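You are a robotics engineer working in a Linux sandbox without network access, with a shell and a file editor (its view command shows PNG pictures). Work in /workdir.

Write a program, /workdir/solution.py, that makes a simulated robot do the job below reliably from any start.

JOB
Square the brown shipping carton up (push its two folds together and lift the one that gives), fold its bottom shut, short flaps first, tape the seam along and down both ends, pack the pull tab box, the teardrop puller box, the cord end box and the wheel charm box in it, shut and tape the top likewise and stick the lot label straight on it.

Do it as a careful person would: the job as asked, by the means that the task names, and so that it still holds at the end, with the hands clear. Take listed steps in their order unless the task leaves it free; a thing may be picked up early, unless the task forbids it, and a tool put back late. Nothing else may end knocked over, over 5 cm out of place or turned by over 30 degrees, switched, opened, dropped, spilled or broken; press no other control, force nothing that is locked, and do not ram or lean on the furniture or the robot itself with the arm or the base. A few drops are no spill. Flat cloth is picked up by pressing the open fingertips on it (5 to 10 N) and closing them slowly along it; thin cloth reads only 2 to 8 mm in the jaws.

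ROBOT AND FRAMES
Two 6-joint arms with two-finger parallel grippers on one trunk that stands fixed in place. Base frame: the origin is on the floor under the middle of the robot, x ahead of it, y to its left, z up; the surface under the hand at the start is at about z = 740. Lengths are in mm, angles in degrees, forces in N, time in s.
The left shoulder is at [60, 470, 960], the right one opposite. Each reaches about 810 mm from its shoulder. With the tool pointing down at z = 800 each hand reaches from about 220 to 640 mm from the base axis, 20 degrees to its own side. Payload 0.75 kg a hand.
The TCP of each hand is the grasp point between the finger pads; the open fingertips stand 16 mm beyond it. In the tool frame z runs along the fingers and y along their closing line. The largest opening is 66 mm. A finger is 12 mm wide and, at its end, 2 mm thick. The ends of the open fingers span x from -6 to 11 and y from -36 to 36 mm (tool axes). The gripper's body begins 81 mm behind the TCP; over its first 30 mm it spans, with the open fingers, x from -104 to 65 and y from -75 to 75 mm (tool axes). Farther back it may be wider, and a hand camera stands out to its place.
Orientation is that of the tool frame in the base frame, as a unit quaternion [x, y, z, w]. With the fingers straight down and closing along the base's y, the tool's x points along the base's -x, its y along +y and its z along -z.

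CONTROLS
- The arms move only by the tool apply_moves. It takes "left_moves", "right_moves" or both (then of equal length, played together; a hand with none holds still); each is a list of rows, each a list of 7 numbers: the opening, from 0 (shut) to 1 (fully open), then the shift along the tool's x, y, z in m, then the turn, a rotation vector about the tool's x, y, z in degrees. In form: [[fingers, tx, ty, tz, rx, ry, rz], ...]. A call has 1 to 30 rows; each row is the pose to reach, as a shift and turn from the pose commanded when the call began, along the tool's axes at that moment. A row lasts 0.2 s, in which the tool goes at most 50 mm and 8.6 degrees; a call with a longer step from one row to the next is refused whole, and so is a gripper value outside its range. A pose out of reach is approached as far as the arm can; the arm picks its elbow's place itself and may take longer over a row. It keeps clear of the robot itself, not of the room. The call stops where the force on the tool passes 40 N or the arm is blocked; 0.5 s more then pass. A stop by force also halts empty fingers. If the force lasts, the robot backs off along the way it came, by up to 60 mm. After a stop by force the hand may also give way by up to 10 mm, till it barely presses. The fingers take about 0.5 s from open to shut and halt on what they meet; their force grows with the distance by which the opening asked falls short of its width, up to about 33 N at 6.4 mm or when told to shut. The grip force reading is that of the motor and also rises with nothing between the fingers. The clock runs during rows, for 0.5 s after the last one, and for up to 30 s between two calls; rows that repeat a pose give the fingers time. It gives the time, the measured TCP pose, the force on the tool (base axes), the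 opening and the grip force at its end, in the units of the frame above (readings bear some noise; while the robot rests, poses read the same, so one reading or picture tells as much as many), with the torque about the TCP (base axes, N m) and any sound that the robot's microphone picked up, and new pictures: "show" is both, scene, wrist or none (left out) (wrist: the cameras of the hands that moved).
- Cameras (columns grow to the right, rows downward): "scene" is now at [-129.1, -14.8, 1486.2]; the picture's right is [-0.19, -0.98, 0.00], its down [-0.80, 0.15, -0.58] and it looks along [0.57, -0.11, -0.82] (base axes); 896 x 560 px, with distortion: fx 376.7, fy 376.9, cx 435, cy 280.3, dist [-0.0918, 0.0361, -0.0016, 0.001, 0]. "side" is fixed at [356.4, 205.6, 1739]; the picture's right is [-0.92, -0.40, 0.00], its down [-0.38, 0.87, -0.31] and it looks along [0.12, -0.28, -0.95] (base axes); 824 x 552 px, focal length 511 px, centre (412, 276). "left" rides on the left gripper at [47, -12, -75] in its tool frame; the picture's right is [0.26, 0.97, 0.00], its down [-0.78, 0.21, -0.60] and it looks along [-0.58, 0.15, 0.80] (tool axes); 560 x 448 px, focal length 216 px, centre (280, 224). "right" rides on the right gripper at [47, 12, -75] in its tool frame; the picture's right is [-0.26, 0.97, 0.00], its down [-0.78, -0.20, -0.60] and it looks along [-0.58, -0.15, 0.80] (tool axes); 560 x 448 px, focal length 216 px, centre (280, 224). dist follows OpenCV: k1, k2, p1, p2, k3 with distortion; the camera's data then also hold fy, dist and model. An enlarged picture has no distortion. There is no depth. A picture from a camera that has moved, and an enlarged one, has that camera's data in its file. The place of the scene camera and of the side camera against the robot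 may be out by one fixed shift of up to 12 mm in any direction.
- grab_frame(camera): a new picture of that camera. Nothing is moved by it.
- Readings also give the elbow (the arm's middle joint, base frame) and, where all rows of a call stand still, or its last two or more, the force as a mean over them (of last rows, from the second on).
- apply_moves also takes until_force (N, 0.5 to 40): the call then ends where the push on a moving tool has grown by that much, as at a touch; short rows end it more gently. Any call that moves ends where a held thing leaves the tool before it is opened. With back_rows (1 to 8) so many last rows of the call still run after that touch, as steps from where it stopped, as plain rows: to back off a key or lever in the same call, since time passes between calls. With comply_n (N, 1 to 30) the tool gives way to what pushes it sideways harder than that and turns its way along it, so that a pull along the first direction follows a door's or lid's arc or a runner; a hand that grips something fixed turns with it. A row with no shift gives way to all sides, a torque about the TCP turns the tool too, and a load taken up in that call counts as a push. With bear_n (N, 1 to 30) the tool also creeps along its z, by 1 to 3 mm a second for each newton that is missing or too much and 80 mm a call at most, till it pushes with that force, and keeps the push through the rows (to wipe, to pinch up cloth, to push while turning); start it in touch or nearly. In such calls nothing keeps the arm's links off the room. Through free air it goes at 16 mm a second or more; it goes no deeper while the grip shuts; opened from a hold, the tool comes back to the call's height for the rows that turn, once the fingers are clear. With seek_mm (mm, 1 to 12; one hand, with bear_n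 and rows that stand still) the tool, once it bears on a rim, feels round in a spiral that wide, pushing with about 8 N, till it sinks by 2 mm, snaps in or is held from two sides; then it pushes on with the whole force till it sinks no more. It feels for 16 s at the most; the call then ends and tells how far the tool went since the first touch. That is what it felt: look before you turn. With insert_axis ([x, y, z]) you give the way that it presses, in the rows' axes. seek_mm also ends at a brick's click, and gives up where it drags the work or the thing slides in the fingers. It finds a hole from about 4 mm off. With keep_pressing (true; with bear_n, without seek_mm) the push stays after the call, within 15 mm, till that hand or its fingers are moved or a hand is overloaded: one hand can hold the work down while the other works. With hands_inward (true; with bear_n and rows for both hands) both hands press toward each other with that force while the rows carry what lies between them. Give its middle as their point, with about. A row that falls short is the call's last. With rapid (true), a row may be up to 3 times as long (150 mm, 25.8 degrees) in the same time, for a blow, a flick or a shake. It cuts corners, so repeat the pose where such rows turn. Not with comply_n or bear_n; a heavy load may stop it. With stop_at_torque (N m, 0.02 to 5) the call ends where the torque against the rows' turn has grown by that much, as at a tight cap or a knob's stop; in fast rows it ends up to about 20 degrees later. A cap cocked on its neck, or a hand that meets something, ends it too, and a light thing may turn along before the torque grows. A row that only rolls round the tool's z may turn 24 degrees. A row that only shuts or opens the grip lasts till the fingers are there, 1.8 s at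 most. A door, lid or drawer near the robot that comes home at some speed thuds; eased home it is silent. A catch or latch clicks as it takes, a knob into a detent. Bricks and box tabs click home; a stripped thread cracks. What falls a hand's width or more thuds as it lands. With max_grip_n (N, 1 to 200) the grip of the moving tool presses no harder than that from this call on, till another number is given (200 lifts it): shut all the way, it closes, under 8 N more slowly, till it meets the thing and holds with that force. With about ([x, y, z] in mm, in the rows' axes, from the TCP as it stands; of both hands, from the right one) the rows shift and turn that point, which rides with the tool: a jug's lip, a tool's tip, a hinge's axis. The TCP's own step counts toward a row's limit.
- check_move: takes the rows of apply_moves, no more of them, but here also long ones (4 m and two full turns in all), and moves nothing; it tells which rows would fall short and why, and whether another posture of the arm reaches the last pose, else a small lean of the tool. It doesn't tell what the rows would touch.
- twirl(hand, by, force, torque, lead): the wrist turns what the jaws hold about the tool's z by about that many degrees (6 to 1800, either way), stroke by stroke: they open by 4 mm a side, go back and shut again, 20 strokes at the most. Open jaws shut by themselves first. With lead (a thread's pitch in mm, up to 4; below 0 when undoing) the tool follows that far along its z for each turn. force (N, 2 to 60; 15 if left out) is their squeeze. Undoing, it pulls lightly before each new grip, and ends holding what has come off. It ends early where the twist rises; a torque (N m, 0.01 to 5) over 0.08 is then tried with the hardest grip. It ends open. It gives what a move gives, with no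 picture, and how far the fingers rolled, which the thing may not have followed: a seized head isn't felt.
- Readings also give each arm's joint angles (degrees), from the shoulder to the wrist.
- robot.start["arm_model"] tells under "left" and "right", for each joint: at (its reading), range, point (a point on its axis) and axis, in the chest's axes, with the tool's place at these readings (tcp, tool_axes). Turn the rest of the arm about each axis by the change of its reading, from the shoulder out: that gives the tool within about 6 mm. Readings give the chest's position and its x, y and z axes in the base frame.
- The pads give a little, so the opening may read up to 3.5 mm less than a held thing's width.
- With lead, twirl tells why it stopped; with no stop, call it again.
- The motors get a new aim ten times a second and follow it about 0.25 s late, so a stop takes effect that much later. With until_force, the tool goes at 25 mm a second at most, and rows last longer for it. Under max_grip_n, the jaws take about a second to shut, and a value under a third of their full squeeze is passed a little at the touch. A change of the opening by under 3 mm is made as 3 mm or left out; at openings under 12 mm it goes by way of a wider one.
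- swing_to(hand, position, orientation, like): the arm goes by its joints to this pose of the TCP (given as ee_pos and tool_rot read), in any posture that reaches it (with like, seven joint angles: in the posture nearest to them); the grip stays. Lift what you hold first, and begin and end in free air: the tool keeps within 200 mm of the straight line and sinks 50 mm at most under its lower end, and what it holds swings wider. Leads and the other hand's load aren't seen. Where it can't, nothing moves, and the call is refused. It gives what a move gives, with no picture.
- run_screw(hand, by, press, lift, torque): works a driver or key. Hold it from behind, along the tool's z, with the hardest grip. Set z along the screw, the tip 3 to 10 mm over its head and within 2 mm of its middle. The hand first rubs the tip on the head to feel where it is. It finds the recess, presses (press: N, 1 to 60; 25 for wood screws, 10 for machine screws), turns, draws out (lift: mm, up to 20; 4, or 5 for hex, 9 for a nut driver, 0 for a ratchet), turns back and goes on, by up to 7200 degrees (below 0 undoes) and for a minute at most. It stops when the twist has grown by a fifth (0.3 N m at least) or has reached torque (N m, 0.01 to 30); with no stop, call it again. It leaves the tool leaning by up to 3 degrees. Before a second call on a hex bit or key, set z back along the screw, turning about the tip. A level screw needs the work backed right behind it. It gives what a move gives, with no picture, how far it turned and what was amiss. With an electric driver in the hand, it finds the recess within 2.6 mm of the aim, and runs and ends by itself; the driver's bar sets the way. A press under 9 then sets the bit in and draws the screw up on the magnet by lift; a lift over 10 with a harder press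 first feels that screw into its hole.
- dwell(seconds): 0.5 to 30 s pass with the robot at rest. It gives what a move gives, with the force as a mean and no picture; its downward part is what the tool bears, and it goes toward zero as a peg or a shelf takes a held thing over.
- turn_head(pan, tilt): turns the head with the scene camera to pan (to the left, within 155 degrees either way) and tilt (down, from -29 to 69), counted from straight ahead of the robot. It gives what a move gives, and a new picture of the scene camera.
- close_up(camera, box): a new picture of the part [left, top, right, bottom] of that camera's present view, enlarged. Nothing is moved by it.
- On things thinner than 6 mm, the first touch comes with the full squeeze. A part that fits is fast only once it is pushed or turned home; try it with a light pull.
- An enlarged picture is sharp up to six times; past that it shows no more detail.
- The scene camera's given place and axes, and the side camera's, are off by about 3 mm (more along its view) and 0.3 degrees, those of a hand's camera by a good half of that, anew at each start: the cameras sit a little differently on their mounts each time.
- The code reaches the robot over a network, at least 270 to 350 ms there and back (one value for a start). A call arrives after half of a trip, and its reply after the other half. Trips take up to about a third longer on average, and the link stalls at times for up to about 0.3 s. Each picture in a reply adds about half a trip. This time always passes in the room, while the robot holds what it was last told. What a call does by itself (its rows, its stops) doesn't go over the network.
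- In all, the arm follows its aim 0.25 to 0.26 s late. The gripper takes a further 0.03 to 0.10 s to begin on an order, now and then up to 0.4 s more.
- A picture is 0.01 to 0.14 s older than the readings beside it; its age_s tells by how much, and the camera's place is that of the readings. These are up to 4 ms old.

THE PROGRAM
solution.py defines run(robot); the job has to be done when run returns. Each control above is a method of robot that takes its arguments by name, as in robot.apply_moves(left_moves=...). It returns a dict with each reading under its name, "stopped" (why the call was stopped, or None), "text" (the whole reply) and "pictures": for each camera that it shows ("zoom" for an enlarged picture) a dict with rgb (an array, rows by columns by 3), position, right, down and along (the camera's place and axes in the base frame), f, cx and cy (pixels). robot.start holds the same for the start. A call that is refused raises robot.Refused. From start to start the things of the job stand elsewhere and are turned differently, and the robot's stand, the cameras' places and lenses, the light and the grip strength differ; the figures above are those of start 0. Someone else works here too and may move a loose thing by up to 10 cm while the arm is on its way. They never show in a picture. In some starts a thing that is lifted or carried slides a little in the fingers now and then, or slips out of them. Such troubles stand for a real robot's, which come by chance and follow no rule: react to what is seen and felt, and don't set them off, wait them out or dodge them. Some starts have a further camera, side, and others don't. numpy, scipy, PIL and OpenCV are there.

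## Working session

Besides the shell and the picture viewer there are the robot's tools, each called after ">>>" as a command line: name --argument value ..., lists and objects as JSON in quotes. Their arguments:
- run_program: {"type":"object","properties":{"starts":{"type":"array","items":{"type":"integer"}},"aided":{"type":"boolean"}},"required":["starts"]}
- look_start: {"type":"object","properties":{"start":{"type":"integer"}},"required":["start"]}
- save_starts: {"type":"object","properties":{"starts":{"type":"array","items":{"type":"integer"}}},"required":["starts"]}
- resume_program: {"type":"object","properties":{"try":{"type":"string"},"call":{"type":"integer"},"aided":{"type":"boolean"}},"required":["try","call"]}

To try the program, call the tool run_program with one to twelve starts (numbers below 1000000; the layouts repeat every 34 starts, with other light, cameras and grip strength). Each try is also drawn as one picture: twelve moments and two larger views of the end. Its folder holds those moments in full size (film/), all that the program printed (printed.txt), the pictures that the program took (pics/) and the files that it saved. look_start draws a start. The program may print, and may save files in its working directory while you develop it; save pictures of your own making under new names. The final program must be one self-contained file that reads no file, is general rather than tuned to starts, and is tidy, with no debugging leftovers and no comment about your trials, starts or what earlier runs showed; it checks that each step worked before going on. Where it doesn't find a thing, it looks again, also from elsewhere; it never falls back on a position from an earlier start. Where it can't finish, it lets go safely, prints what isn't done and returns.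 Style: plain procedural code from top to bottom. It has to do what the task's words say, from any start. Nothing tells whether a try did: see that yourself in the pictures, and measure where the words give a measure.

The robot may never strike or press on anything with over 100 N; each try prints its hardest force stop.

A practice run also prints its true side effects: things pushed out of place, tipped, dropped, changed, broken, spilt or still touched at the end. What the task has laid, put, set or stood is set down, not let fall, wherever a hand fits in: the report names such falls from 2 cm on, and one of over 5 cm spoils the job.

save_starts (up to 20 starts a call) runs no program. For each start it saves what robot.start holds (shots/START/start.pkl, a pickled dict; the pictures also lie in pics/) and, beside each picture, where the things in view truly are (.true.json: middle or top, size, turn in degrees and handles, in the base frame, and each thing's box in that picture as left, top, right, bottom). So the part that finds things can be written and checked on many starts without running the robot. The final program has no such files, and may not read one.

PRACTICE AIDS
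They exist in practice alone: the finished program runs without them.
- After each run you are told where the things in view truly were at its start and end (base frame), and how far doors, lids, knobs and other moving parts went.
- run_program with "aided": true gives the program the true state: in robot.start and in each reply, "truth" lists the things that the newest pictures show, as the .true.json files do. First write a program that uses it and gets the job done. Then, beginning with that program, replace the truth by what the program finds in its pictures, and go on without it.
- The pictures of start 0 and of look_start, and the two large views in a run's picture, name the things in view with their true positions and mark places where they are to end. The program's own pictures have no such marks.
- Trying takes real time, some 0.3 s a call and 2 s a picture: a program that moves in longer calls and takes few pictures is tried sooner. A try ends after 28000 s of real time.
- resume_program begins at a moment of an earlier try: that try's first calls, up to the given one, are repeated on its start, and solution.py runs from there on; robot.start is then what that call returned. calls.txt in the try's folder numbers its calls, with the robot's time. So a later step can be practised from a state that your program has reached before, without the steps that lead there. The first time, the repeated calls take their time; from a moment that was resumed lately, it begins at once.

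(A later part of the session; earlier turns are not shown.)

```bash
cd /workdir; cat dev/find.py; cat dev/dbg.py
```

```text
# ---------------------------------------------------------------- finding things

BOXES = {'pull tab box': 'yellow', 'teardrop puller box': 'green', 'cord end box': None, 'wheel charm box': 'red'}
BOX_HEIGHT, LABEL_LEVEL = 34, 815
RESTS = {'left': vec(240, 520, 1040), 'right': vec(240, -520, 1040)}

# The flat carton: x across its folds, y to the left; its upper layer bulges a little.
FLAT_CARTON = [np.column_stack([part[:, :2], np.interp(part[:, 1], [-260, -40, 110], [751.2, 752, 744.2])]) for part in (
    block((-45.5, 45.5), (-260.7, -40, 110.5), [0]), block((-117.2, 117.2), (-257.3, -40, 106), [0]),
    block((-120.7, 120.7), (-257.3, -43), [0]))] + [block((-120.7, 120.7), (-107, 106), [743.6])]

# The red parts of the tape gun, x from its handle to its roller.
GUN_HUB, GUN_HANDLE = disc(37.5, 9, 36.5, [793]), block((-150, -22), (-28.3, -8.6), (754, 781))

seen = {}
site = {}


def square(near, reach):
    return block((near[0] - reach, near[0] + reach), (near[1] - reach, near[1] + reach), (TABLE, TABLE + 60))


def upper_side(yaw):
    return (yaw + 90) % 180 - 90


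def card(view, parts):
    """The pixels of bare card, without the table's tint beside it."""
    mask = hue(view, 'card') & (view['warm'] < .62)
    inside = mask & cover(view, parts)
    return mask & (view['brown'] > .55 * np.median(view['brown'][inside])) if inside.any() else mask


def outline_pose(view, mask, parts_at, guess, spread):
    """The pose that puts the silhouette of parts_at(pose) on the mask's edge, and the share of the edge that agrees."""
    edge = rim(view, mask, parts_at(guess))
    if len(edge) < 30:
        return guess, 0
    pose = fit(lambda x: gaps(view, edge, parts_at(x)), guess, spread)
    return pose, np.mean(np.abs(gaps(view, edge, parts_at(pose))) < 2.5)


def shifted(pose, x, y):
    return vec(*at(pose, [x, y, 0])[:2], pose[2])


def spot_flat_carton(view, near, reach):
    solid = morph(morph(hue(view, 'card') & (view['warm'] < .62), cv2.MORPH_CLOSE, 5), cv2.MORPH_OPEN, view['f'] / 25)
    guesses = [shifted((x, y, upper_side(yaw + 90)), 0, 75) for x, y, yaw, length, width in patches(view, solid, TABLE + 8)
               if 320 < length < 470 and 200 < width < 330]
    for guess in guesses + [near] * (len(near) == 3):
        mask = card(view, placed(guess, FLAT_CARTON))
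        pose, share = outline_pose(view, mask, lambda x: placed(x, FLAT_CARTON), guess, [50, 50, 20])
        if share > .5:
            return pose


def spot_gun(view, near, reach):
    red = hue(view, 'red')
    found = patches(view, red, TABLE + 45)
    guesses = [shifted((*hub[:2], np.degrees(np.arctan2(*(hub - handle)[1::-1])) - 12), -38, -9)
               for hub in found if 55 < hub[4] <= hub[3] < 100
               for handle in found if 90 < handle[3] < 190 and handle[4] < 65 and 100 < np.linalg.norm(handle[:2] - hub[:2]) < 165]
    for guess in guesses + [near] * (len(near) == 3):
        pose, share = outline_pose(view, red, lambda x: placed(x, [GUN_HUB, GUN_HANDLE]), guess, [30, 30, 15])
        if share > .5:
            return pose


def spot_rectangle(view, size, z, near, reach, yaws):
    pose, clear = bright_rectangle(view, view['white'], size, z, near, reach, 2, yaws)
    if clear > .4:
        pose, clear = bright_rectangle(view, view['white'], size, z, pose, 5, .5, pose[2] + np.arange(-4, 4.1, .5))
        return pose if clear > .4 else None


def spot_label(view, near, reach):
    return spot_rectangle(view, (114, 76), LABEL_LEVEL, near, reach, range(-60, 61, 4))


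def spot_box(view, near, reach, colour):
    """A coloured box is told by its colour and placed by its label; the white one by its top or its label."""
    if colour:
        tries = [((77, 39), patch, 24) for patch in patches(view, hue(view, colour), TABLE + 22)
                 if 70 < patch[3] < 140 and 40 < patch[4] < 110]
    else:
        tries = [((90, 52), near, reach), ((77, 39), near, reach)]
        coloured = [cv2.convexHull(line) for other in filter(None, BOXES.values()) for line in outlines(hue(view, other))]
        cv2.fillPoly(view['white'], [hull for hull in coloured if len(view['white']) ** 2 / 4 > cv2.contourArea(hull)], 3.5)
        stroke = 4 * view['f'] / np.linalg.norm(vec(*near[:2], TABLE) - view['position'])
        view['white'] = cv2.morphologyEx(view['white'], cv2.MORPH_CLOSE, np.ones((int(stroke) | 1,) * 2))
    for size, place, reach in tries:
        pose = spot_rectangle(view, size, TABLE + BOX_HEIGHT, place, reach, range(0, 180, 4))
        if pose is not None:
            return pose


# For each thing: how to spot it, its radius, and the middle and reach of the part of the table where it belongs.
THINGS = {'flat carton': (spot_flat_carton, 290, (450, -150), 200), 'tape gun': (spot_gun, 190, (480, -500), 200),
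          'label': (spot_label, 80, (600, 120), 240),
          **{name: (partial(spot_box, colour=colour), 65, (420, 200), 300) for name, colour in BOXES.items()}}


def rest(*hands):
    hands = [h for h in hands if np.linalg.norm(aim(h) - RESTS[h]) > 30]
    if hands:
        move(**{h: [to(vec(*aim(h)[:2], max(aim(h)[2], 1000)))] for h in hands})
        move(**{h: via(h, RESTS[h], DOWN) for h in hands})


def gaze(h, p, target, roll=0):
    """Way points that take a hand to p with its camera on the target."""
    return via(h, p, axes(target - p, np.cross(UP, p - arm[h]['shoulder'])) @ rz(roll) @ ry(22)) + [to()]


def glance(name, camera, near):
    """The pose of a thing in a close view of the place near, or None."""
    spot, radius = THINGS[name][:2]
    return None if near is None else spot(look(camera, square(near, radius), 10), near, 16)


def find(name, hand=None):
    """The pose (x, y, yaw) of a thing on the table: where it was, elsewhere, with the arms out of the way, or from a hand."""
    spot, radius, home, reach = THINGS[name]
    free = [h for h in HANDS if not arm[h]['holds'] and not arm[h]['push'].any()]

    def still(camera):
        pose = glance(name, camera, seen.get(name))
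        return pose if pose is not None and moved(seen[name], pose) < 15 else None

    def anywhere(camera):
        return glance(name, camera, spot(look(camera, square(home, reach + radius / 2), 0), home, reach))

    def sightings():
        yield from map(still, [hand, 'scene'] if hand else ['scene'])
        note('search', name)
        rest(*free)
        yield still('scene')
        yield anywhere('scene')
        for h in sorted(free, key=lambda h: abs(RESTS[h][1] - home[1])):
            go(h, gaze(h, (RESTS[h] + vec(*home, 1060)) / 2, vec(*home, TABLE)))
            pose = anywhere(h)
            rest(h)
            yield pose

    for pose in sightings():
        if pose is not None:
            seen[name] = pose
            return pose
    raise Trouble(f'the {name} was not found')


def moved(was, now):
    """About how far, in mm, a thing has moved between two poses."""
    return np.hypot(np.linalg.norm(now[:2] - was[:2]), upper_side(now[2] - was[2]))


def hover(name, h, place_over, g=1):
    """Takes a hand to place_over(pose of a thing), until the thing is seen to stay there. Gives its pose."""
    pose, stayed = find(name), False
    for _ in range(4):
        p, R = place_over(pose)
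        level = max(aim(h)[2], p[2] + 40)
        go(h, to(vec(*aim(h)[:2], level)))
        go(h, via(h, vec(*p[:2], min(level, max(p[2] + 40, 950))), R, g) + [to(p), to()])
        if not stayed:
            was, pose = pose, find(name, h)
            stayed = moved(was, pose) < 12
        if stayed and np.linalg.norm(aim(h) - p) < 1:
            return pose
    raise Trouble(f'the {name} does not stay in its place')


def see_carton(parts_at, spread, *guesses):
    """The opened carton's pose and shape from its silhouette: near one of the guesses, or else all round the best."""
    view = look('scene', np.vstack([part for guess in guesses for part in parts_at(guess)]), 120)
    mask = hue(view, 'card')
    edge = rim(view, mask, [part for guess in guesses for part in parts_at(guess)])

    def fitted(start):
        near = edge[np.abs(gaps(view, edge, parts_at(start))) < 30]
        shape = fit(lambda x: gaps(view, near, parts_at(x)), start, spread, (12, 8, 6, 4, 3, 2, 2, 1.5, 1.5, 1.5))
        whole = len(outlines(cover(view, parts_at(start)))[0]) / 4
        return np.sum(np.abs(gaps(view, edge, parts_at(shape))) < 2.5) / whole, shape, start

    support, shape, guess = max(map(fitted, guesses), key=lambda found: found[0])
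    if support < .5:
        others = [fitted(guess + np.r_[shift, 0]) for shift in block(*[range(-80, 81, 40)] * 2, (-18, 0, 18))]
        support, shape, _ = max([(support + .1, shape, guess)] + others, key=lambda found: found[0])
    noteview('carton', view, mask, parts_at(shape), shape, support, guess)
    require(support > .4, 'the carton does not look as it should')
    return shape


def table_edges():
    """The x of the table's front edge and the y of its left edge."""
    view = look('scene', block((170, 750), (-400, 620), [TABLE]), 0)
    top = overhead(view, np.log(view['light']), (450, 150, 0), TABLE, 450, 3)
    ahead = np.percentile(top[:210, :140], 85, axis=0)
    front = 3 * np.flatnonzero((ahead < np.median(ahead[-30:]) - .4) | (np.arange(140) < 73))[-1] + 3
    bare = overhead(view, (view['warm'] < .3) & (view['light'] > 55), (450, 150, 0), TABLE, 450, 3)
    return front, 310 + 3 * np.r_[bare[204:274, front // 3 + 20:front // 3 + 110].mean(1) < .4, True].argmax()


# ---------------------------------------------------------------- calibration

# Places and rolls from which each hand's camera views the flat carton.
VIEWS = {'left': [(280, 70, 990, 20), (380, 30, 940, 30), (440, 30, 940, 50), (460, 80, 930, -40), (340, 170, 910, -50),
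                  (410, 100, 990, -130), (450, 30, 1020, -160)],
         'right': [(280, -480, 950, -40), (440, -340, 1010, -110), (330, -300, 990, -110), (370, -260, 970, -30),
                   (400, -340, 920, 60), (410, -280, 930, 90), (380, -360, 980, 140)]}

# Unknowns: the carton's pose; each camera's shift and turn on its mount; each arm's joint offsets and shift.
UNKNOWNS = {'scene': slice(3, 9), 'left': slice(9, 24), 'right': slice(24, 39)}
SPREADS = np.r_[[50] * 3, [7] * 3, [.3] * 3, ([1.7] * 3 + [.17] * 3 + [3] * 6 + [6] * 3) * 2]


def sighting(camera, pose):
    """The flat carton's edge in a new picture, and the arm's readings with it."""
    parts = placed(pose, FLAT_CARTON)
    view = look(camera, at(pose, block((-122, 122), (-260, 110), [TABLE + 6])), 50)
    shot = dict(camera=camera, f=view['f'], centre=view['centre'], edge=rim(view, card(view, parts), parts))
    if camera in arm:
        shot.update(read=arm[camera]['read'], q=vec(latest[camera + '_joint angles'])[JOINTS])
    return shot


def sighting_gaps(shots, x):
    parts, each = placed(x[:3], FLAT_CARTON), []
    for shot in shots:
        camera, error = shot['camera'], x[UNKNOWNS[shot['camera']]]
        p, R = np.zeros(3), np.eye(3)
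        if camera in arm:
            (p0, R0, _, _), (p1, R1, _, _) = forward(camera, shot['q']), forward(camera, shot['q'] + error[6:12])
            p, R = shot['read'][0] + p1 - p0 + error[12:], R1 @ R0.T @ shot['read'][1]
        view = dict(shot, position=p + R @ (eyes[camera]['position'] + error[:3]), axes=R @ rot(error[3:6]) @ eyes[camera]['axes'])
        each.append(gaps(view, shot['edge'], parts))
    return each


def calibrate():
    """Brings both arms and all cameras into one frame by viewing the flat carton from many sides."""
    for _ in range(3):
        pose = find('flat carton')
        shots = [sighting('scene', pose)]
        for places in zip(*VIEWS.values()):
            move(*[gaze(h, vec(place[:3]), at(pose, [0, -75, TABLE]), place[3]) for h, place in zip(HANDS, places)])
            shots += [sighting(h, pose) for h in HANDS]
        rest(*HANDS)
        if moved(pose, find('flat carton')) > 2:
            continue
        shots = [shot for shot in shots if len(shot['edge']) > 30]
        x = fit(lambda x: np.concatenate(sighting_gaps(shots, x)), np.r_[pose, np.zeros(36)], SPREADS,
                (20, 12, 12, 8, 6, 4, 3, 2, 2, 1.5) + (1,) * 10)
        good = [shot['camera'] for shot, gap in zip(shots, sighting_gaps(shots, x)) if np.median(np.abs(gap)) < 1.5]
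        note('calibrated', x, [np.median(np.abs(gap)) for gap in sighting_gaps(shots, x)])
        if 'scene' in good and all(good.count(h) >= 5 for h in HANDS):
            break
    else:
        raise Trouble('the arms and cameras could not be calibrated')
    for camera, eye in eyes.items():
        error = x[UNKNOWNS[camera]]
        eye.update(position=eye['position'] + error[:3], axes=rot(error[3:6]) @ eye['axes'])
        if camera in arm:
            arm[camera].update(offset=error[6:12], shift=error[12:])
    take_readings(dict(latest))
    for h in HANDS:
        restart(h)
    seen['flat carton'] = x[:3]


# ---- debugging aids
import builtins, json
from PIL import Image
np.set_printoptions(precision=1, suppress=True, linewidth=200)
T = {}
MEM = {}; WARN=[0]
def print(*a):
    if bot is not None and hasattr(bot, 'apply_moves'): builtins.print(*a, file=open('out.txt', 'a'))
    else: builtins.print(*a)
def rep(h, tag='', J=0):
    a = arm[h]
    print(f"{tag} t={latest['time']:.0f} {h[0]} aim {aim(h)} err {point(h)-aim(h)} rot {rotvec(a['facing']@a['R'].T)} F {a['force']} w {a['width']}" + (f" J {a['angles']}" if J else ''))
def dproj(c, P):
    d = np.atleast_2d(vec(P)) - c['position']; x = d@c['right']/(d@c['along']); y = d@c['down']/(d@c['along'])
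    if c.get('dist') is not None:
        k1, k2, p1, p2, k3 = c['dist']; r2 = x*x+y*y; k = 1+r2*(k1+r2*(k2+r2*k3))
        x, y = x*k+2*p1*x*y+p2*(r2+2*x*x), y*k+p1*(r2+2*y*y)+2*p2*x*y
    return np.column_stack([c['cx']+c['f']*x, c['cy']+c.get('fy', c['f'])*y])
def dsave(p, name):
    Image.fromarray(p['rgb']).save(name+'.png')
    json.dump({k: (np.asarray(v).tolist()) for k, v in p.items() if k != 'rgb'}, open(name+'.json', 'w'))
def snap(cam, name, P=None, size=300):
    c = p = bot.grab_frame(camera=cam)['pictures'][cam]
    if P is not None:
        u, v = dproj(c, P)[0]; H, W = c['rgb'].shape[:2]; hw = min(W/2, c['f']*size/2/np.linalg.norm(vec(P)-c['position'])); hh = hw*H/W
        u = np.clip(u, hw, W-hw); v = np.clip(v, hh, H-hh)
        p = bot.close_up(camera=cam, box=[int(u-hw), int(v-hh), int(u+hw), int(v+hh)])['pictures']['zoom']
    dsave(p, name); return p
def tru(*names, cams=('scene', 'side')):
    T.clear()
    for c in cams:
        if c=='side' and not MEM.get('side'): continue
        for t in bot.grab_frame(camera=c).get('truth') or []: T[t['name'].replace('brown shipping carton', 'C')] = t
    for n, t in T.items():
        if any(k in n for k in names): print('   ', n, {k: v for k, v in t.items() if k in ('centre', 'top', 'yaw', 'tilt', 'now', 'foot_top_z')})
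    return T
def angs(tag='', cams=('side',)):
    tru(cams=cams)
    print('  ', tag, ' '.join(f"{''.join(w[0] for w in n.split()[1:])}={t['now']:.0f}" for n, t in sorted(T.items()) if 'now' in t and abs(t['now']) > 1.5), '|', ' '.join(f"{n} {t.get('centre', t.get('top'))} y{t['yaw']} t{t.get('tilt')}" for n, t in T.items() if n in ('C', 'C inside')))
def flat_truth():
    t = tru()['C inside']; C = rz(t['yaw']+90); c = vec(t['top'][0], t['top'][1], 0)+C@vec(40, 0, 0)
    return C, (lambda x, y, z: c+C@vec(x, y, z))
import pickle, zlib, base64
SKIP=[None]
def resume(robot):
    global bot
    STATE=min(STATES,key=lambda s:abs(s['time']-robot.start['time'])); st=pickle.loads(zlib.decompress(base64.b64decode(STATE['blob'])))
    bot=robot; arm.update(st['arm']); eyes.update(st['eyes']); seen.update(st['seen']); site.update(st['site']); carton.update(st['carton']); gun.update(st['gun']); MEM.update(st['mem']); MEM['aided']='truth' in robot.start; SKIP[0]=STATE['name']
    if carton: carton.setdefault('bent',{})
    take_readings(robot.start)
def mark(name):
    take_readings(bot.dwell(seconds=.5))
    blob=base64.b64encode(zlib.compress(pickle.dumps(dict(arm=arm,eyes=eyes,seen=seen,site=site,carton=carton,gun=gun,mem=MEM)))).decode()
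    open('marks.txt', 'a').write(name+' '+json.dumps(dict(time=latest['time'],name=name,blob=blob))+'\n')
class Done(Exception): pass
def stage(name):
    if SKIP[0] is not None:
        if SKIP[0]!=name: return False
        SKIP[0]=None
    elif name==globals().get('UNTIL'): raise Done
    else: mark(name)
    note('--',name); return True


def others(cams=('side','scene')):
    tru(cams=cams)
    for n,t in T.items():
        if not n.startswith('C ') and not n.endswith('box') and 'label' not in n and 'leaflet' not in n: print('     ',n,{k:v for k,v in t.items() if k not in('name','box')})
def gun_true(zguess):
    """true gun pose (origin, axes) from truth"""
    g=tru()['red tape gun']; c=vec(g['centre']); d=unit(vec(g['handles'][0])-c)
    u=unit(UP-d*(UP@d)); v=np.cross(d,u); al=np.clip(cosd(g['tilt'])/u[2],-1,1)
    z=max((al*u+s*np.sqrt(1-al*al)*v for s in(1,-1)),key=lambda z:z@zguess)
    a=np.degrees(np.arctan2(-17.5,-93.7)); x=rot(-a*z)@d
    return c,np.column_stack([x,np.cross(z,x),z])
ROLLER=vec(141.5,-50.5,0)
def gun_calib():
    a=arm['right']; c,G=gun_true(-a['facing'][:,2])
    a['contact']=a['facing'].T@(c+G@ROLLER-a['at']); Q=(G@DOWN).T@a['facing']
    print('  gun roller in hand',a['contact'],'rot',rotvec(Q),'true roller',c+G@ROLLER); return Q
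def carton_true():
    """centre and axes (x along length left->right wall, y front->back wall, z bottom->top) of the erected carton"""
    tru(); X=Z=None; pts=[]
    A=lambda n,k='axis': vec(T[n][k])
    print('   T',{n[2:]:(t.get('pivot'),t.get('axis'),t.get('now')) for n,t in T.items() if n.startswith('C ') and 'pivot' in t}, T.get('C'), T.get('C inside'))
def carton_pose(show=True):
    """true centre and axes of the squared carton: X toward the left wall, Y toward the back wall, Z toward its top"""
    tru(); rows=[];
    loc={'left bottom flap':(-112,0,-42),'right bottom flap':(112,0,-42),'left top flap':(-112,0,42),'right top flap':(112,0,42),'front bottom flap':(0,-76,-46),'back bottom flap':(0,77,-46),'front top flap':(0,-76,46),'back top flap':(0,77,46)}
    A=[];B=[]
    for n,l in loc.items():
        if 'C '+n in T: A.append(l); B.append(T['C '+n]['pivot'])
    for n,l in {'C':(0,-76,0),'C back wall':(0,77,0),'C left wall':(-112,0,0),'C right wall':(112,0,0)}.items():
        if n in T: A.append(l); B.append(T[n]['centre'])
    if len(A)<3 or np.linalg.matrix_rank(vec(A)-A[0],5)<2: return vec(*carton['centre'][:2],0),rz(carton['yaw']+90)
    A=vec(A)*[-1,1,1];B=vec(B); r,e=Rotation.align_vectors(B-B.mean(0),A-A.mean(0)); F=r.as_matrix(); c=B.mean(0)-F@A.mean(0)
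    if show: builtins.print('   carton',c,'X',np.round(F[:,0],2).tolist(),'Z',np.round(F[:,2],2).tolist(),f'n{len(A)} e{e/len(A)**.5:.1f}',' '.join(f"{''.join(w[0] for w in n.split()[1:])}={t['now']:.0f}" for n, t in sorted(T.items()) if 'now' in t and abs(t['now']) > 1.5),file=open('out.txt','a'))
    return c,F
_take=take_readings
def take_readings(reply):
    for l in reply.get('text','').split('\n'):
        if l and not l.startswith(('time:','left_','right_','chest','head','left joints allow','right joints allow','picture','truth')) and 'stops so far' not in l: print('   >>',l[:260])
    return _take(reply)
_command_for=command_for
def command_for(h,p,R,push):
    r=_command_for(h,p,R,push); q=arm[h]['q']; lo,hi=arm[h]['range']
    if (q[2]<30 or (q-lo).min()<3 or (hi-q).min()<3) and latest['time']!=WARN[0]: WARN[0]=latest['time']; print('   !! limit',h,p,q)
    return r

def kframe(show=True):
    """work frame of the standing carton: s along the seam (leftward), c across (away), z true height"""
    c,F=carton_pose(show); s=F[:,0]*np.sign(F[1,0]); s=unit([s[0],s[1],0]); K=np.column_stack([s,np.cross(s,UP),UP])
    return K,(lambda *v: vec(c[0],c[1],0)+K@vec(*v))
DRY=False; EXPECT=None
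def expect(c,X,Z):
    global EXPECT
    EXPECT=vec(c),np.column_stack([unit(X),np.cross(unit(Z),unit(X)),unit(Z)])
AIDED=[True]
def check(tag):
    if DRY or not MEM['aided']: return
    MEM['side']=False; c,F=carton_pose(False); K=np.column_stack([carton['s'],carton['c'],UP]); sx=F[:,0]*np.sign(F[:,0]@carton['s'])
    d=K.T@(c-carton['centre']); fl=' '.join(f"{''.join(w[0] for w in n.split()[1:])}={t['now']:.0f}" for n, t in sorted(T.items()) if 'now' in t and abs(t['now']) > 1.5 and n.split()[1:]!=['back','wall'])
    x=''
    if arm['right']['load']>2 and 'red tape gun' in T:
        g,G=gun_true(-arm['right']['facing'][:,2]); x=f"roller {K.T@(g+G@ROLLER-vec(c[0],c[1],0))} a {np.degrees(np.arctan2(-G[2,0],-G[:,0]@K[:,0])):.0f}"
    print(f"{tag:9s} t={latest['time']:.0f} d {d} yaw {np.degrees(np.arctan2(-sx[0],sx[1]))-carton['yaw']:.1f} tilt {np.degrees(np.arccos(np.abs(F[2]).max())):.0f} {fl} | L {K.T@(point('left')-aim('left'))} R {K.T@(point('right')-aim('right'))}",x)
MARKS=()
def see():
    c,F=carton_pose(False); sx=F[:,0]*np.sign(F[1,0]); return stand_at(c,np.degrees(np.arctan2(-sx[0],sx[1])))
def note(*a): print(f"[{latest['time']:.0f}]",*[np.round(x,1) if isinstance(x,(float,np.floating)) else np.round(vec(x),1) if isinstance(x,(list,tuple)) else x for x in a])
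NV=[0]
def noteview(tag,view,mask,parts,pose,share,guess=None):
    if tag=='carton' and MEM.get('aided'): tru(); view['truth']=dict(T,guess=guess,pose=pose,parts=parts)
    NV[0]+=1; name=f'{tag}{NV[0]:02d}'; note(name,pose,'share %.2f'%share); im=view['rgb'].copy(); e=rim(view,mask,parts)
    if len(e):
        for p,g in zip(e,gaps(view,e,parts)): cv2.circle(im,tuple(map(int,p)),2,(0,255,0) if abs(g)<2.5 else (255,0,255) if g>0 else (0,0,255),-1)
    Image.fromarray(im).save(name+'.png'); keepview(name,view)
def keepview(name,view):
    import pickle; pickle.dump({**{k:view[k] for k in('camera','position','axes','f','centre')},'png':cv2.imencode('.png',view['rgb'])[1],'truth':dict(view.get('truth',{}))},open(name+'.pkl','wb'))
def flat_report(tag,goal=None):
    if DRY or not MEM['aided']: return
    tru(cams=('scene',)); t=T.get('C'); w=T['C left wall']['now'] if 'C left wall' in T else 180-T['C back wall']['now'] if 'C back wall' in T else None
    note(tag,'true',t and (t['centre'],t['yaw']+90,t.get('tilt')).__repr__(),'wall',w,'goal',goal,'L',point('left')-aim('left'),'R',point('right')-aim('right'))
def box_report(tag,name,*poses):
    if DRY or not MEM['aided']: return
    tru(cams=('left','scene')); t=T.get(name); a=arm['left']
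    if not t: return note(tag,name,'unseen')
    x=[vec(*(p[:2]-t['centre'][:2]),upper_side(p[2]-t['yaw'])) for p in poses]
    if a['holds']: x+=['in hand',a['facing'].T@(vec(t['centre'])-point('left')),'tilt',t.get('tilt'),'w',a['width']]
    note(tag,name[:5],*x)
def gun_report():
    if DRY or not MEM['aided']: return
    a=arm['right']; tru(cams=('scene','right'))
    if 'red tape gun' not in T: return
    c,G=gun_true(-a['facing'][:,2]); note('  gun true roller',a['facing'].T@(c+G@ROLLER-a['at']),'rot',rotvec(a['facing'].T@G@DOWN),'seen',in_hand(ROLLER_ON_GUN,gun['slip']))
def label_report(tag):
    if DRY or not MEM['aided']: return
    tru(cams=('scene','left')); K=np.column_stack([carton['s'],carton['c'],UP]); t=T.get('lot label')
    if t: note(tag,K.T@(vec(t['centre'])-carton['centre']),'yaw',upper_side(t['yaw']-carton['yaw']),t['tilt'],t['foot_top_z'],'w',arm['left']['width'])
import traceback
_send=send
def send(rows,*a,**o):
    w=' '.join(f'{f.name}:{f.lineno}' for f in traceback.extract_stack() if f.filename==send.__code__.co_filename and f.name not in('run','job','both','go','move','send','attempt','<module>'))
    try: return _send(rows,*a,**o)
    finally:
        if not DRY: open('log.txt','a').write(f"{latest['time']:.0f} {w} "+' | '.join(f"{h[0]} {aim(h).round()} e{point(h)-aim(h)} r{rotvec(arm[h]['facing']@arm[h]['R'].T).round()} F{arm[h]['force'].round()} w{arm[h]['width']} q{arm[h]['angles'].round()}" for h in rows).replace('. ',' ').replace('.]',']').replace('  ',' ').replace('  ',' ').replace('[ ','[')+'\n')
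# ---- end of aids
```

```bash
cd /workdir; cat dev/vision.py; cat dev/dry.py dev/win2.py dev/ed.py
```

```text
# ---------------------------------------------------------------- pictures

eyes = {}


def mount_eye(camera, picture):
    """Notes a camera's lens and its place: on its hand, or in the base frame for the scene camera."""
    p, R = arm[camera]['read'] if camera in arm else (np.zeros(3), np.eye(3))
    eyes[camera] = dict(camera=camera, position=R.T @ (vec(picture['position']) - p), f=picture['f'],
                        axes=R.T @ np.column_stack([picture[k] for k in ('right', 'down', 'along')]),
                        centre=vec(picture['cx'], picture['cy']), size=vec(picture['rgb'].shape[1::-1]))


def project(view, points):
    local = (vec(points) - view['position']) @ view['axes']
    return local[:, :2] / np.maximum(local[:, 2:], 20) * view['f'] + view['centre']


def sample(view, image, points):
    """What an image of this view holds where these points show."""
    columns, rows = np.clip(project(view, points).astype(int), 0, vec(image.shape[::-1]).astype(int) - 1).T
    return image[rows, columns]


def cast(view, pixels, z):
    """Where the lines of sight through these pixels meet the level z."""
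    rays = np.column_stack([(pixels - view['centre']) / view['f'], np.ones(len(pixels))]) @ view['axes'].T
    return view['position'] + rays * ((z - view['position'][2]) / np.minimum(rays[:, 2], -.01))[:, None]


def look(camera, points, margin=25):
    """An enlarged picture round these points (margin in mm), with its hues and the camera's true pose."""
    view = dict(eyes[camera])
    if camera in arm:
        p, R = arm[camera]['at'], arm[camera]['facing']
        view.update(position=p + R @ view['position'], axes=R @ view['axes'])
    pixels = project(view, points)
    margin *= view['f'] / np.linalg.norm(np.mean(points, 0) - view['position'])
    box = np.r_[np.clip(pixels.min(0) - margin, 0, view['size'] - 40), np.clip(pixels.max(0) + margin, 40, view['size'])]
    return develop(view, bot.close_up(camera=camera, box=[int(v) for v in box])['pictures']['zoom'])


def develop(view, picture):
    rgb = cv2.GaussianBlur(picture['rgb'].astype(np.float32), (0, 0), 1) + 4
    r, g, b = np.moveaxis(rgb, 2, 0)
    view.update(f=picture['f'], centre=vec(picture['cx'], picture['cy']), red=np.log(r / g), warm=np.log(g / b),
                light=rgb.mean(2), brown=r - b, white=np.log(b))
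    view['rgb'] = picture['rgb']  # dbg
    return view


def hue(view, name):
    """The pixels that show card (taped or not), or one of the plain colours."""
    red, warm, light = view['red'], view['warm'], view['light']
    return {'card': (red > .04) & (red < .6) & (warm > .2) & (red < warm + .05) & (light > 35),
            'orange': (red > .2) & (warm > .62) & (red < warm - .2),
            'yellow': (red > -.08) & (red < .27) & (warm > .72),
            'green': (red < -.4) & (warm > .2),
            'red': (red > .55) & (warm < .5),
            'pink': (red > .2) & (red > warm + .1) & (light > 22),
            'grey': (np.abs(red + .07) < .1) & (np.abs(warm - .07) < .13) & (light > 60)}[name]


def morph(mask, how, size):
    return cv2.morphologyEx(mask.astype(np.uint8), how, cv2.getStructuringElement(cv2.MORPH_ELLIPSE, (int(size) | 1,) * 2)) > 0


def block(xs, ys, zs):
    return vec([(x, y, z) for x in xs for y in ys for z in zs])


def disc(x, y, radius, zs):
    return vec([(x + radius * cosd(a), y + radius * sind(a), z) for a in range(0, 360, 15) for z in zs])


def at(pose, points):
    """Points shifted and turned by a pose (x, y, yaw)."""
    return vec(points) @ rz(pose[2]).T + [pose[0], pose[1], 0]


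def placed(pose, parts):
    return [at(pose, part) for part in parts]


def cover(view, parts):
    """The pixels that these convex parts would cover."""
    mask = np.zeros(view['light'].shape, np.uint8)
    for part in parts:
        cv2.fillConvexPoly(mask, cv2.convexHull(np.clip(project(view, part), -5000, 5000).astype(np.int32)), 1)
    return mask > 0


def outlines(mask, least=150):
    """The outlines of a mask's patches, largest first."""
    tidy = morph(morph(mask, cv2.MORPH_OPEN, 3), cv2.MORPH_CLOSE, 5)
    found = cv2.findContours(tidy.astype(np.uint8), cv2.RETR_EXTERNAL, cv2.CHAIN_APPROX_NONE)[0]
    return [c[:, 0] for c in sorted(found, key=cv2.contourArea, reverse=True) if cv2.contourArea(c) > least]


def patches(view, mask, z):
    """The mask's patches as rectangles on the level z: (x, y, yaw of the long side, length, width)."""
    found = []
    for line in outlines(mask):
        centre, sides, yaw = cv2.minAreaRect(cast(view, line + .5, z)[:, :2].astype(np.float32))
        found.append(vec(*centre, yaw + 90 * (sides[0] < sides[1]), max(sides), min(sides)))
    return found


def rim(view, mask, parts):
    """Edge pixels of the mask's patches that lie mostly on these parts, without those next to the dark robot."""
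    expected = cover(view, parts)
    found = [np.zeros((0, 2), int)]
    if (mask & expected).sum() > 200:
        hidden = morph(~mask & (view['light'] < .62 * np.median(view['light'][mask & expected])), cv2.MORPH_OPEN, 13)
        hidden = morph(hidden, cv2.MORPH_DILATE, 11)
        hidden[:3], hidden[-3:], hidden[:, :3], hidden[:, -3:] = True, True, True, True
        for line in outlines(mask):
            patch = cv2.fillPoly(np.zeros(mask.shape, np.uint8), [line], 1) > 0
            if (patch & expected).sum() > .35 * min(patch.sum(), expected.sum()):
                found.append(line[~hidden[line[:, 1], line[:, 0]]])
    return np.vstack(found)[::4] + .5


def gaps(view, edge, parts):
    """How far (about in mm) each edge pixel lies outside the silhouette of these convex parts."""
    each = []
    for part in parts:
        pixels = project(view, part)
        hull = pixels[cv2.convexHull(pixels.astype(np.float32), returnPoints=False)[:, 0]]
        normal = (np.roll(hull, -1, 0) - hull)[:, ::-1] * [1, -1]
        normal /= np.linalg.norm(normal, axis=1, keepdims=True) + 1e-9
        each.append((edge @ normal.T - (hull * normal).sum(1)).max(1))
    return (np.min(each, 0) + .5) * np.linalg.norm(parts[0][0] - view['position']) / view['f']


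def fit(misses, guess, spread, scales=(20, 12, 12, 8, 6, 4, 3, 2, 2, 1.5, 1, 1, 1, 1)):
    """Least squares that heeds outliers less and less, and stays within about spread of the guess."""
    x, spread = vec(guess), vec(spread)
    for scale in scales:
        r = misses(x)
        J = np.column_stack([(misses(x + d) - r) * 1000 for d in np.eye(len(x)) / 1000])
        weight = .12 / (scale ** 2 + r ** 2)
        x = x - np.linalg.solve(J.T @ (J * weight[:, None]) + np.diag(spread ** -2), J.T @ (weight * r) + (x - guess) / spread ** 2)
    return x


def overhead(view, image, pose, z, radius, scale):
    """The image as seen from above on the level z: a square round the pose, with its columns along the pose's x."""
    lens = vec([view['f'], 0, view['centre'][0] - .5], [0, view['f'], view['centre'][1] - .5], [0, 0, 1])
    plane = np.column_stack([scale * rz(pose[2])[:, :2], at(pose, [-radius, -radius, z]) - view['position']])
    return cv2.warpPerspective(image.astype(np.float32), lens @ view['axes'].T @ plane, (int(2 * radius / scale) + 1,) * 2,
                               flags=cv2.INTER_LINEAR | cv2.WARP_INVERSE_MAP, borderMode=cv2.BORDER_REPLICATE)


def bright_rectangle(view, image, size, z, near, reach, scale, yaws):
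    """The pose within reach at which a level rectangle is brighter than its surroundings on all four sides, and how clearly."""
    soft = cv2.GaussianBlur(image.astype(np.float32), (0, 0), max(scale, 1) * view['f'] / np.linalg.norm(vec(*near[:2], z) - view['position']))
    a, b = np.round(vec(size) / 2 / scale).astype(int)
    rim_width = max(a, b) + 2
    radius = reach + rim_width * scale
    best = None, -1
    for yaw in yaws:
        dy, dx = np.gradient(overhead(view, soft, (*near[:2], yaw), z, radius, scale), scale)
        steep = np.hypot(dx, dy) + .02 / scale
        ends, sides = cv2.blur(dx / steep, (1, 2 * b - 3)), cv2.blur(dy / steep, (2 * a - 3, 1))
        edges = vec([np.roll(ends, a, 1), -np.roll(ends, -a, 1), np.roll(sides, b, 0), -np.roll(sides, -b, 0)])
        score = (edges.min(0) + edges.mean(0) / 2)[rim_width:-rim_width, rim_width:-rim_width] / 1.5
        j, i = np.unravel_index(score.argmax(), score.shape)
        if score[j, i] > best[1]:
            best = vec(*at((*near[:2], yaw), [i * scale - reach, j * scale - reach, 0])[:2], yaw), score[j, i]
    return best
"""dry.py [start]: plays solution.py on a kinematic stand-in; prints per-call joint margins where they are poor"""
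import sys,pickle,builtins,traceback,numpy as np
G={'__name__':'sol'}; exec(compile(open('/workdir/solution.py').read(),'solution.py','exec'),G); globals().update({k:v for k,v in G.items() if k not in('print','__name__')})
VERB='-v' in sys.argv
sys.path.insert(0,'/workdir/dev'); from sweep import cloud; CL=cloud(.5)[::3]
class Dry:
    class Refused(Exception): pass
    def __init__(s,st):
        s.start=st; s.q={h:vec(st[h+'_joint angles'])[JOINTS] for h in HANDS}; s.t=0; s.g={h:1 for h in HANDS}; s.cmd={}
        start_arms(s)
    def reply(s):
        r={'stopped':None,'text':'heard: rip','time':s.t,'chest position':s.start['chest position']}
        for h in HANDS:
            p,R=forward(h,s.q[h])[:2]
            r.update({h+'_ee_pos':p,h+'_tool_rot':Rotation.from_matrix(R).as_quat(),h+'_joint angles':np.insert(s.q[h],2,0),h+'_wrist_force':np.zeros(3),h+'_torque':np.zeros(3),h+'_gripper_width':max(66*s.g[h],51 if getattr(s,'grip',0)==14 and h=='left' else 21 if arm[h]['contact'] is G['MIDDLE'] else 3),h+'_gripper_force':0})
        return r
    def line(s): return ' '.join([f'{f.name}:{f.lineno}' for f in traceback.extract_stack() if f.filename=='solution.py' and f.lineno>OFFS and f.name not in('run','job','both')][-2:])
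    def apply_moves(s,**k):
        s.grip=k.get('max_grip_n',getattr(s,'grip',0))
        for h in HANDS:
            if h+'_moves' not in k: continue
            p0,R0=s.cmd[h]; Q=[s.q[h]]; miss=0
            for r in k[h+'_moves']:
                s.cmd[h]=p0+R0@vec(r[1:4])*1000,R0@rot(r[4:]); s.g[h]=r[0]; q,m=inverse(h,*s.cmd[h],Q[-1]); Q.append(q); miss=max(miss,m)
            Q=vec(Q); s.q[h]=Q[-1]; lo,hi=arm[h]['range']; mar=np.minimum(Q-lo,hi-Q).min(0); jump=np.abs(np.diff(Q,axis=0)).max()
            bad=[f'miss {miss:.0f}']*int(miss>1)+[f'elbow {Q[:,2].min():.0f}']*int(Q[:,2].min()<38)+[f'pitch {np.abs(Q[:,4]).min():.0f}']*int(np.abs(Q[:,4]).min()<13)+[f'j{mar.argmin()} margin {mar.min():.0f}']*int(mar.min()<5)+[f'jump {jump:.0f}']*int(jump>22)
            P=np.vstack([CL@(R0@rot(r[4:])).T+p0+R0@vec(r[1:4])*1000 for r in k[h+'_moves']]); P=P[P[:,2]<843]; bad+=[f'plate {P[:,0].min():.0f}'] if len(P) and P[:,0].min()<183 else []
            if arm[h]['holds']=='tape gun':
                zz=[-(R0@rot(r[4:]))[2,2] for r in k[h+'_moves'] if (p0+R0@vec(r[1:4])*1000)[2]>850]; bad+=[f'steep {max(zz):.2f}'] if zz and max(zz)>.52 else []
            if bad or VERB: print('L',s.line(),h[0],aim(h).round(),Q[-1].round(),*bad)
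        s.t+=.2*len(r)+1; return s.reply()
    def swing_to(s,hand,position,orientation,like=None):
        s.cmd[hand]=vec(position),Rotation.from_quat(orientation).as_matrix(); s.q[hand],m=inverse(hand,*s.cmd[hand],vec(like)[JOINTS])
        if m>1 or VERB: print('L',s.line(),'swing',hand,s.q[hand].round(),round(m))
        return s.reply()
    def dwell(s,seconds): return s.reply()
OFFS=open('/workdir/solution.py').read().split('# ---- end of aids')[0].count('\n')+1+(2 if 'STATES' in G else 0)
G['DRY']=True; G['print']=lambda *a:None
for n in ('snap','mark','others','angs','rep','note'): G[n]=lambda *a,**k:None
G['carton_pose']=lambda show=True:G['EXPECT']
def feel(ways,**k):
    for h in ways: G['move'](**{h:to(vec(*aim(h)[:2],744 if k.get('hold')==5 else 740))}); arm[h]['at']=arm[h]['p'].copy(); arm[h]['facing']=arm[h]['R']
    return True
G['feel']=feel; G['lag']=lambda h:np.zeros(3); G['require']=lambda *a:None
L=pickle.load(open('/workdir/dev/layouts.pkl','rb'))
if 'find' in G:
    G['find']=lambda name,hand=None:seen[name]
    G['glance']=lambda name,cam,near:near
    def sg(): gun['slip']=np.zeros(6); return 0
    G['see_gun_in_hand']=sg; G['look']=G['spot_rectangle']=G['keepview']=lambda *a:None
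    G['see_carton']=lambda parts,spread,guess:vec(guess)
    G['in_carton']=lambda name:name in PACKED; PACKED=set(); sl=G['slide_box']
    def slide(name): was=seen[name]; sl(name); print('SLIDE',name,was.round(),seen[name].round())
    G['slide_box']=slide
    G['far_things']=lambda:vec([(seen["label"][0]+45,y) for y in np.arange(-450,-140,20)+seen["label"][1]])
    def fr(tag,goal=None):
        if tag=='dragged': seen['flat carton']=goal
    G['flat_report']=fr
st=pickle.load(open('/workdir/shots/29/start.pkl','rb'))
for n in [int(a) for a in sys.argv[1:] if a.isdigit()] or [29]:
    print('== layout',n)
    if 'find' in G: carton.clear(); seen.clear(); seen.update({k:v.copy() for k,v in L[n].items() if k in THINGS}); G['table_edges']=lambda:L[n]['edges']
    try: G['run'](Dry(st))
    except Trouble as e: print('TROUBLE',e)
    if 'find' in G and VERB: print({k[:4]:v.round().tolist() for k,v in seen.items()})
import sys,pickle,numpy as np
lams=[float(a) for a in sys.argv[1:]]
exec(open('/workdir/dev/win.py').read().split("if __name__")[0])
def test(pose,top,lam):
    d=D2(st); d.on=False; d.Q={h:[] for h in HANDS}
    for h in HANDS: restart(h)
    carton.clear(); stand_at(vec(pose)); carton.update(top=top,bent={}); gun['slip']=vec(0,0,0,0,4-lam,0)
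    G['see_gun_in_hand']=lambda:0
    rest(*HANDS); arm['right'].update(contact=MIDDLE,holds='tape gun'); seen['tape gun']=vec(450,-535,0)
    go('right',via('right',*gun_raised(seen['tape gun'],1,60)[:2])); go('right',gun_aloft()); G['hold_shut']()
    d.on=True; G['tape_seam']()
    L,R=vec(d.Q['left']),vec(d.Q['right'])
    return L[:,8].min(),R[:,8].min(),R[:,8].max(),np.abs(R[:,9]).max(),np.abs(R[:,11]).max(),R[:,10].min()
from multiprocessing import Pool
def row(a):
    lam,top,yaw,y=a
    return f'{lam:.0f} {top} {yaw} {y} '+' | '.join(f"{x}: "+' '.join(f'{v:3.0f}' for v in test((x,y,yaw),top,lam)) for x in (355,378,400))
with Pool(8) as P:
    for r in P.map(row,[(lam,top,yaw,y) for lam in lams for top in (836,) for yaw in (7,14,21,28) for y in (-115,-90,-65)]): print(r)
"""ed.py helper: sub(file, old, new)"""
def sub(f,old,new,n=1):
    p=f'/workdir/dev/{f}.py'; s=open(p).read()
    assert s.count(old)>=1 and (n==0 or s.count(old)==n),(f,s.count(old),old[:60])
    open(p,'w').write(s.replace(old,new))
def redef(f,name,new):
    import re
    p=f'/workdir/dev/{f}.py'; s=open(p).read()
    m=re.search(r'^def '+name+r'\(.*?(?=^\S|\Z)',s[:],re.S|re.M); a=m.start()
    m2=re.search(r'^\S',s[s.index('\n',a):],re.M); b=len(s) if not m2 else s.index('\n',a)+m2.start()
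    open(p,'w').write(s[:a]+(new.strip('\n')+'\n'+('\n\n' if b<len(s) else '') if new else '')+s[b:])
```

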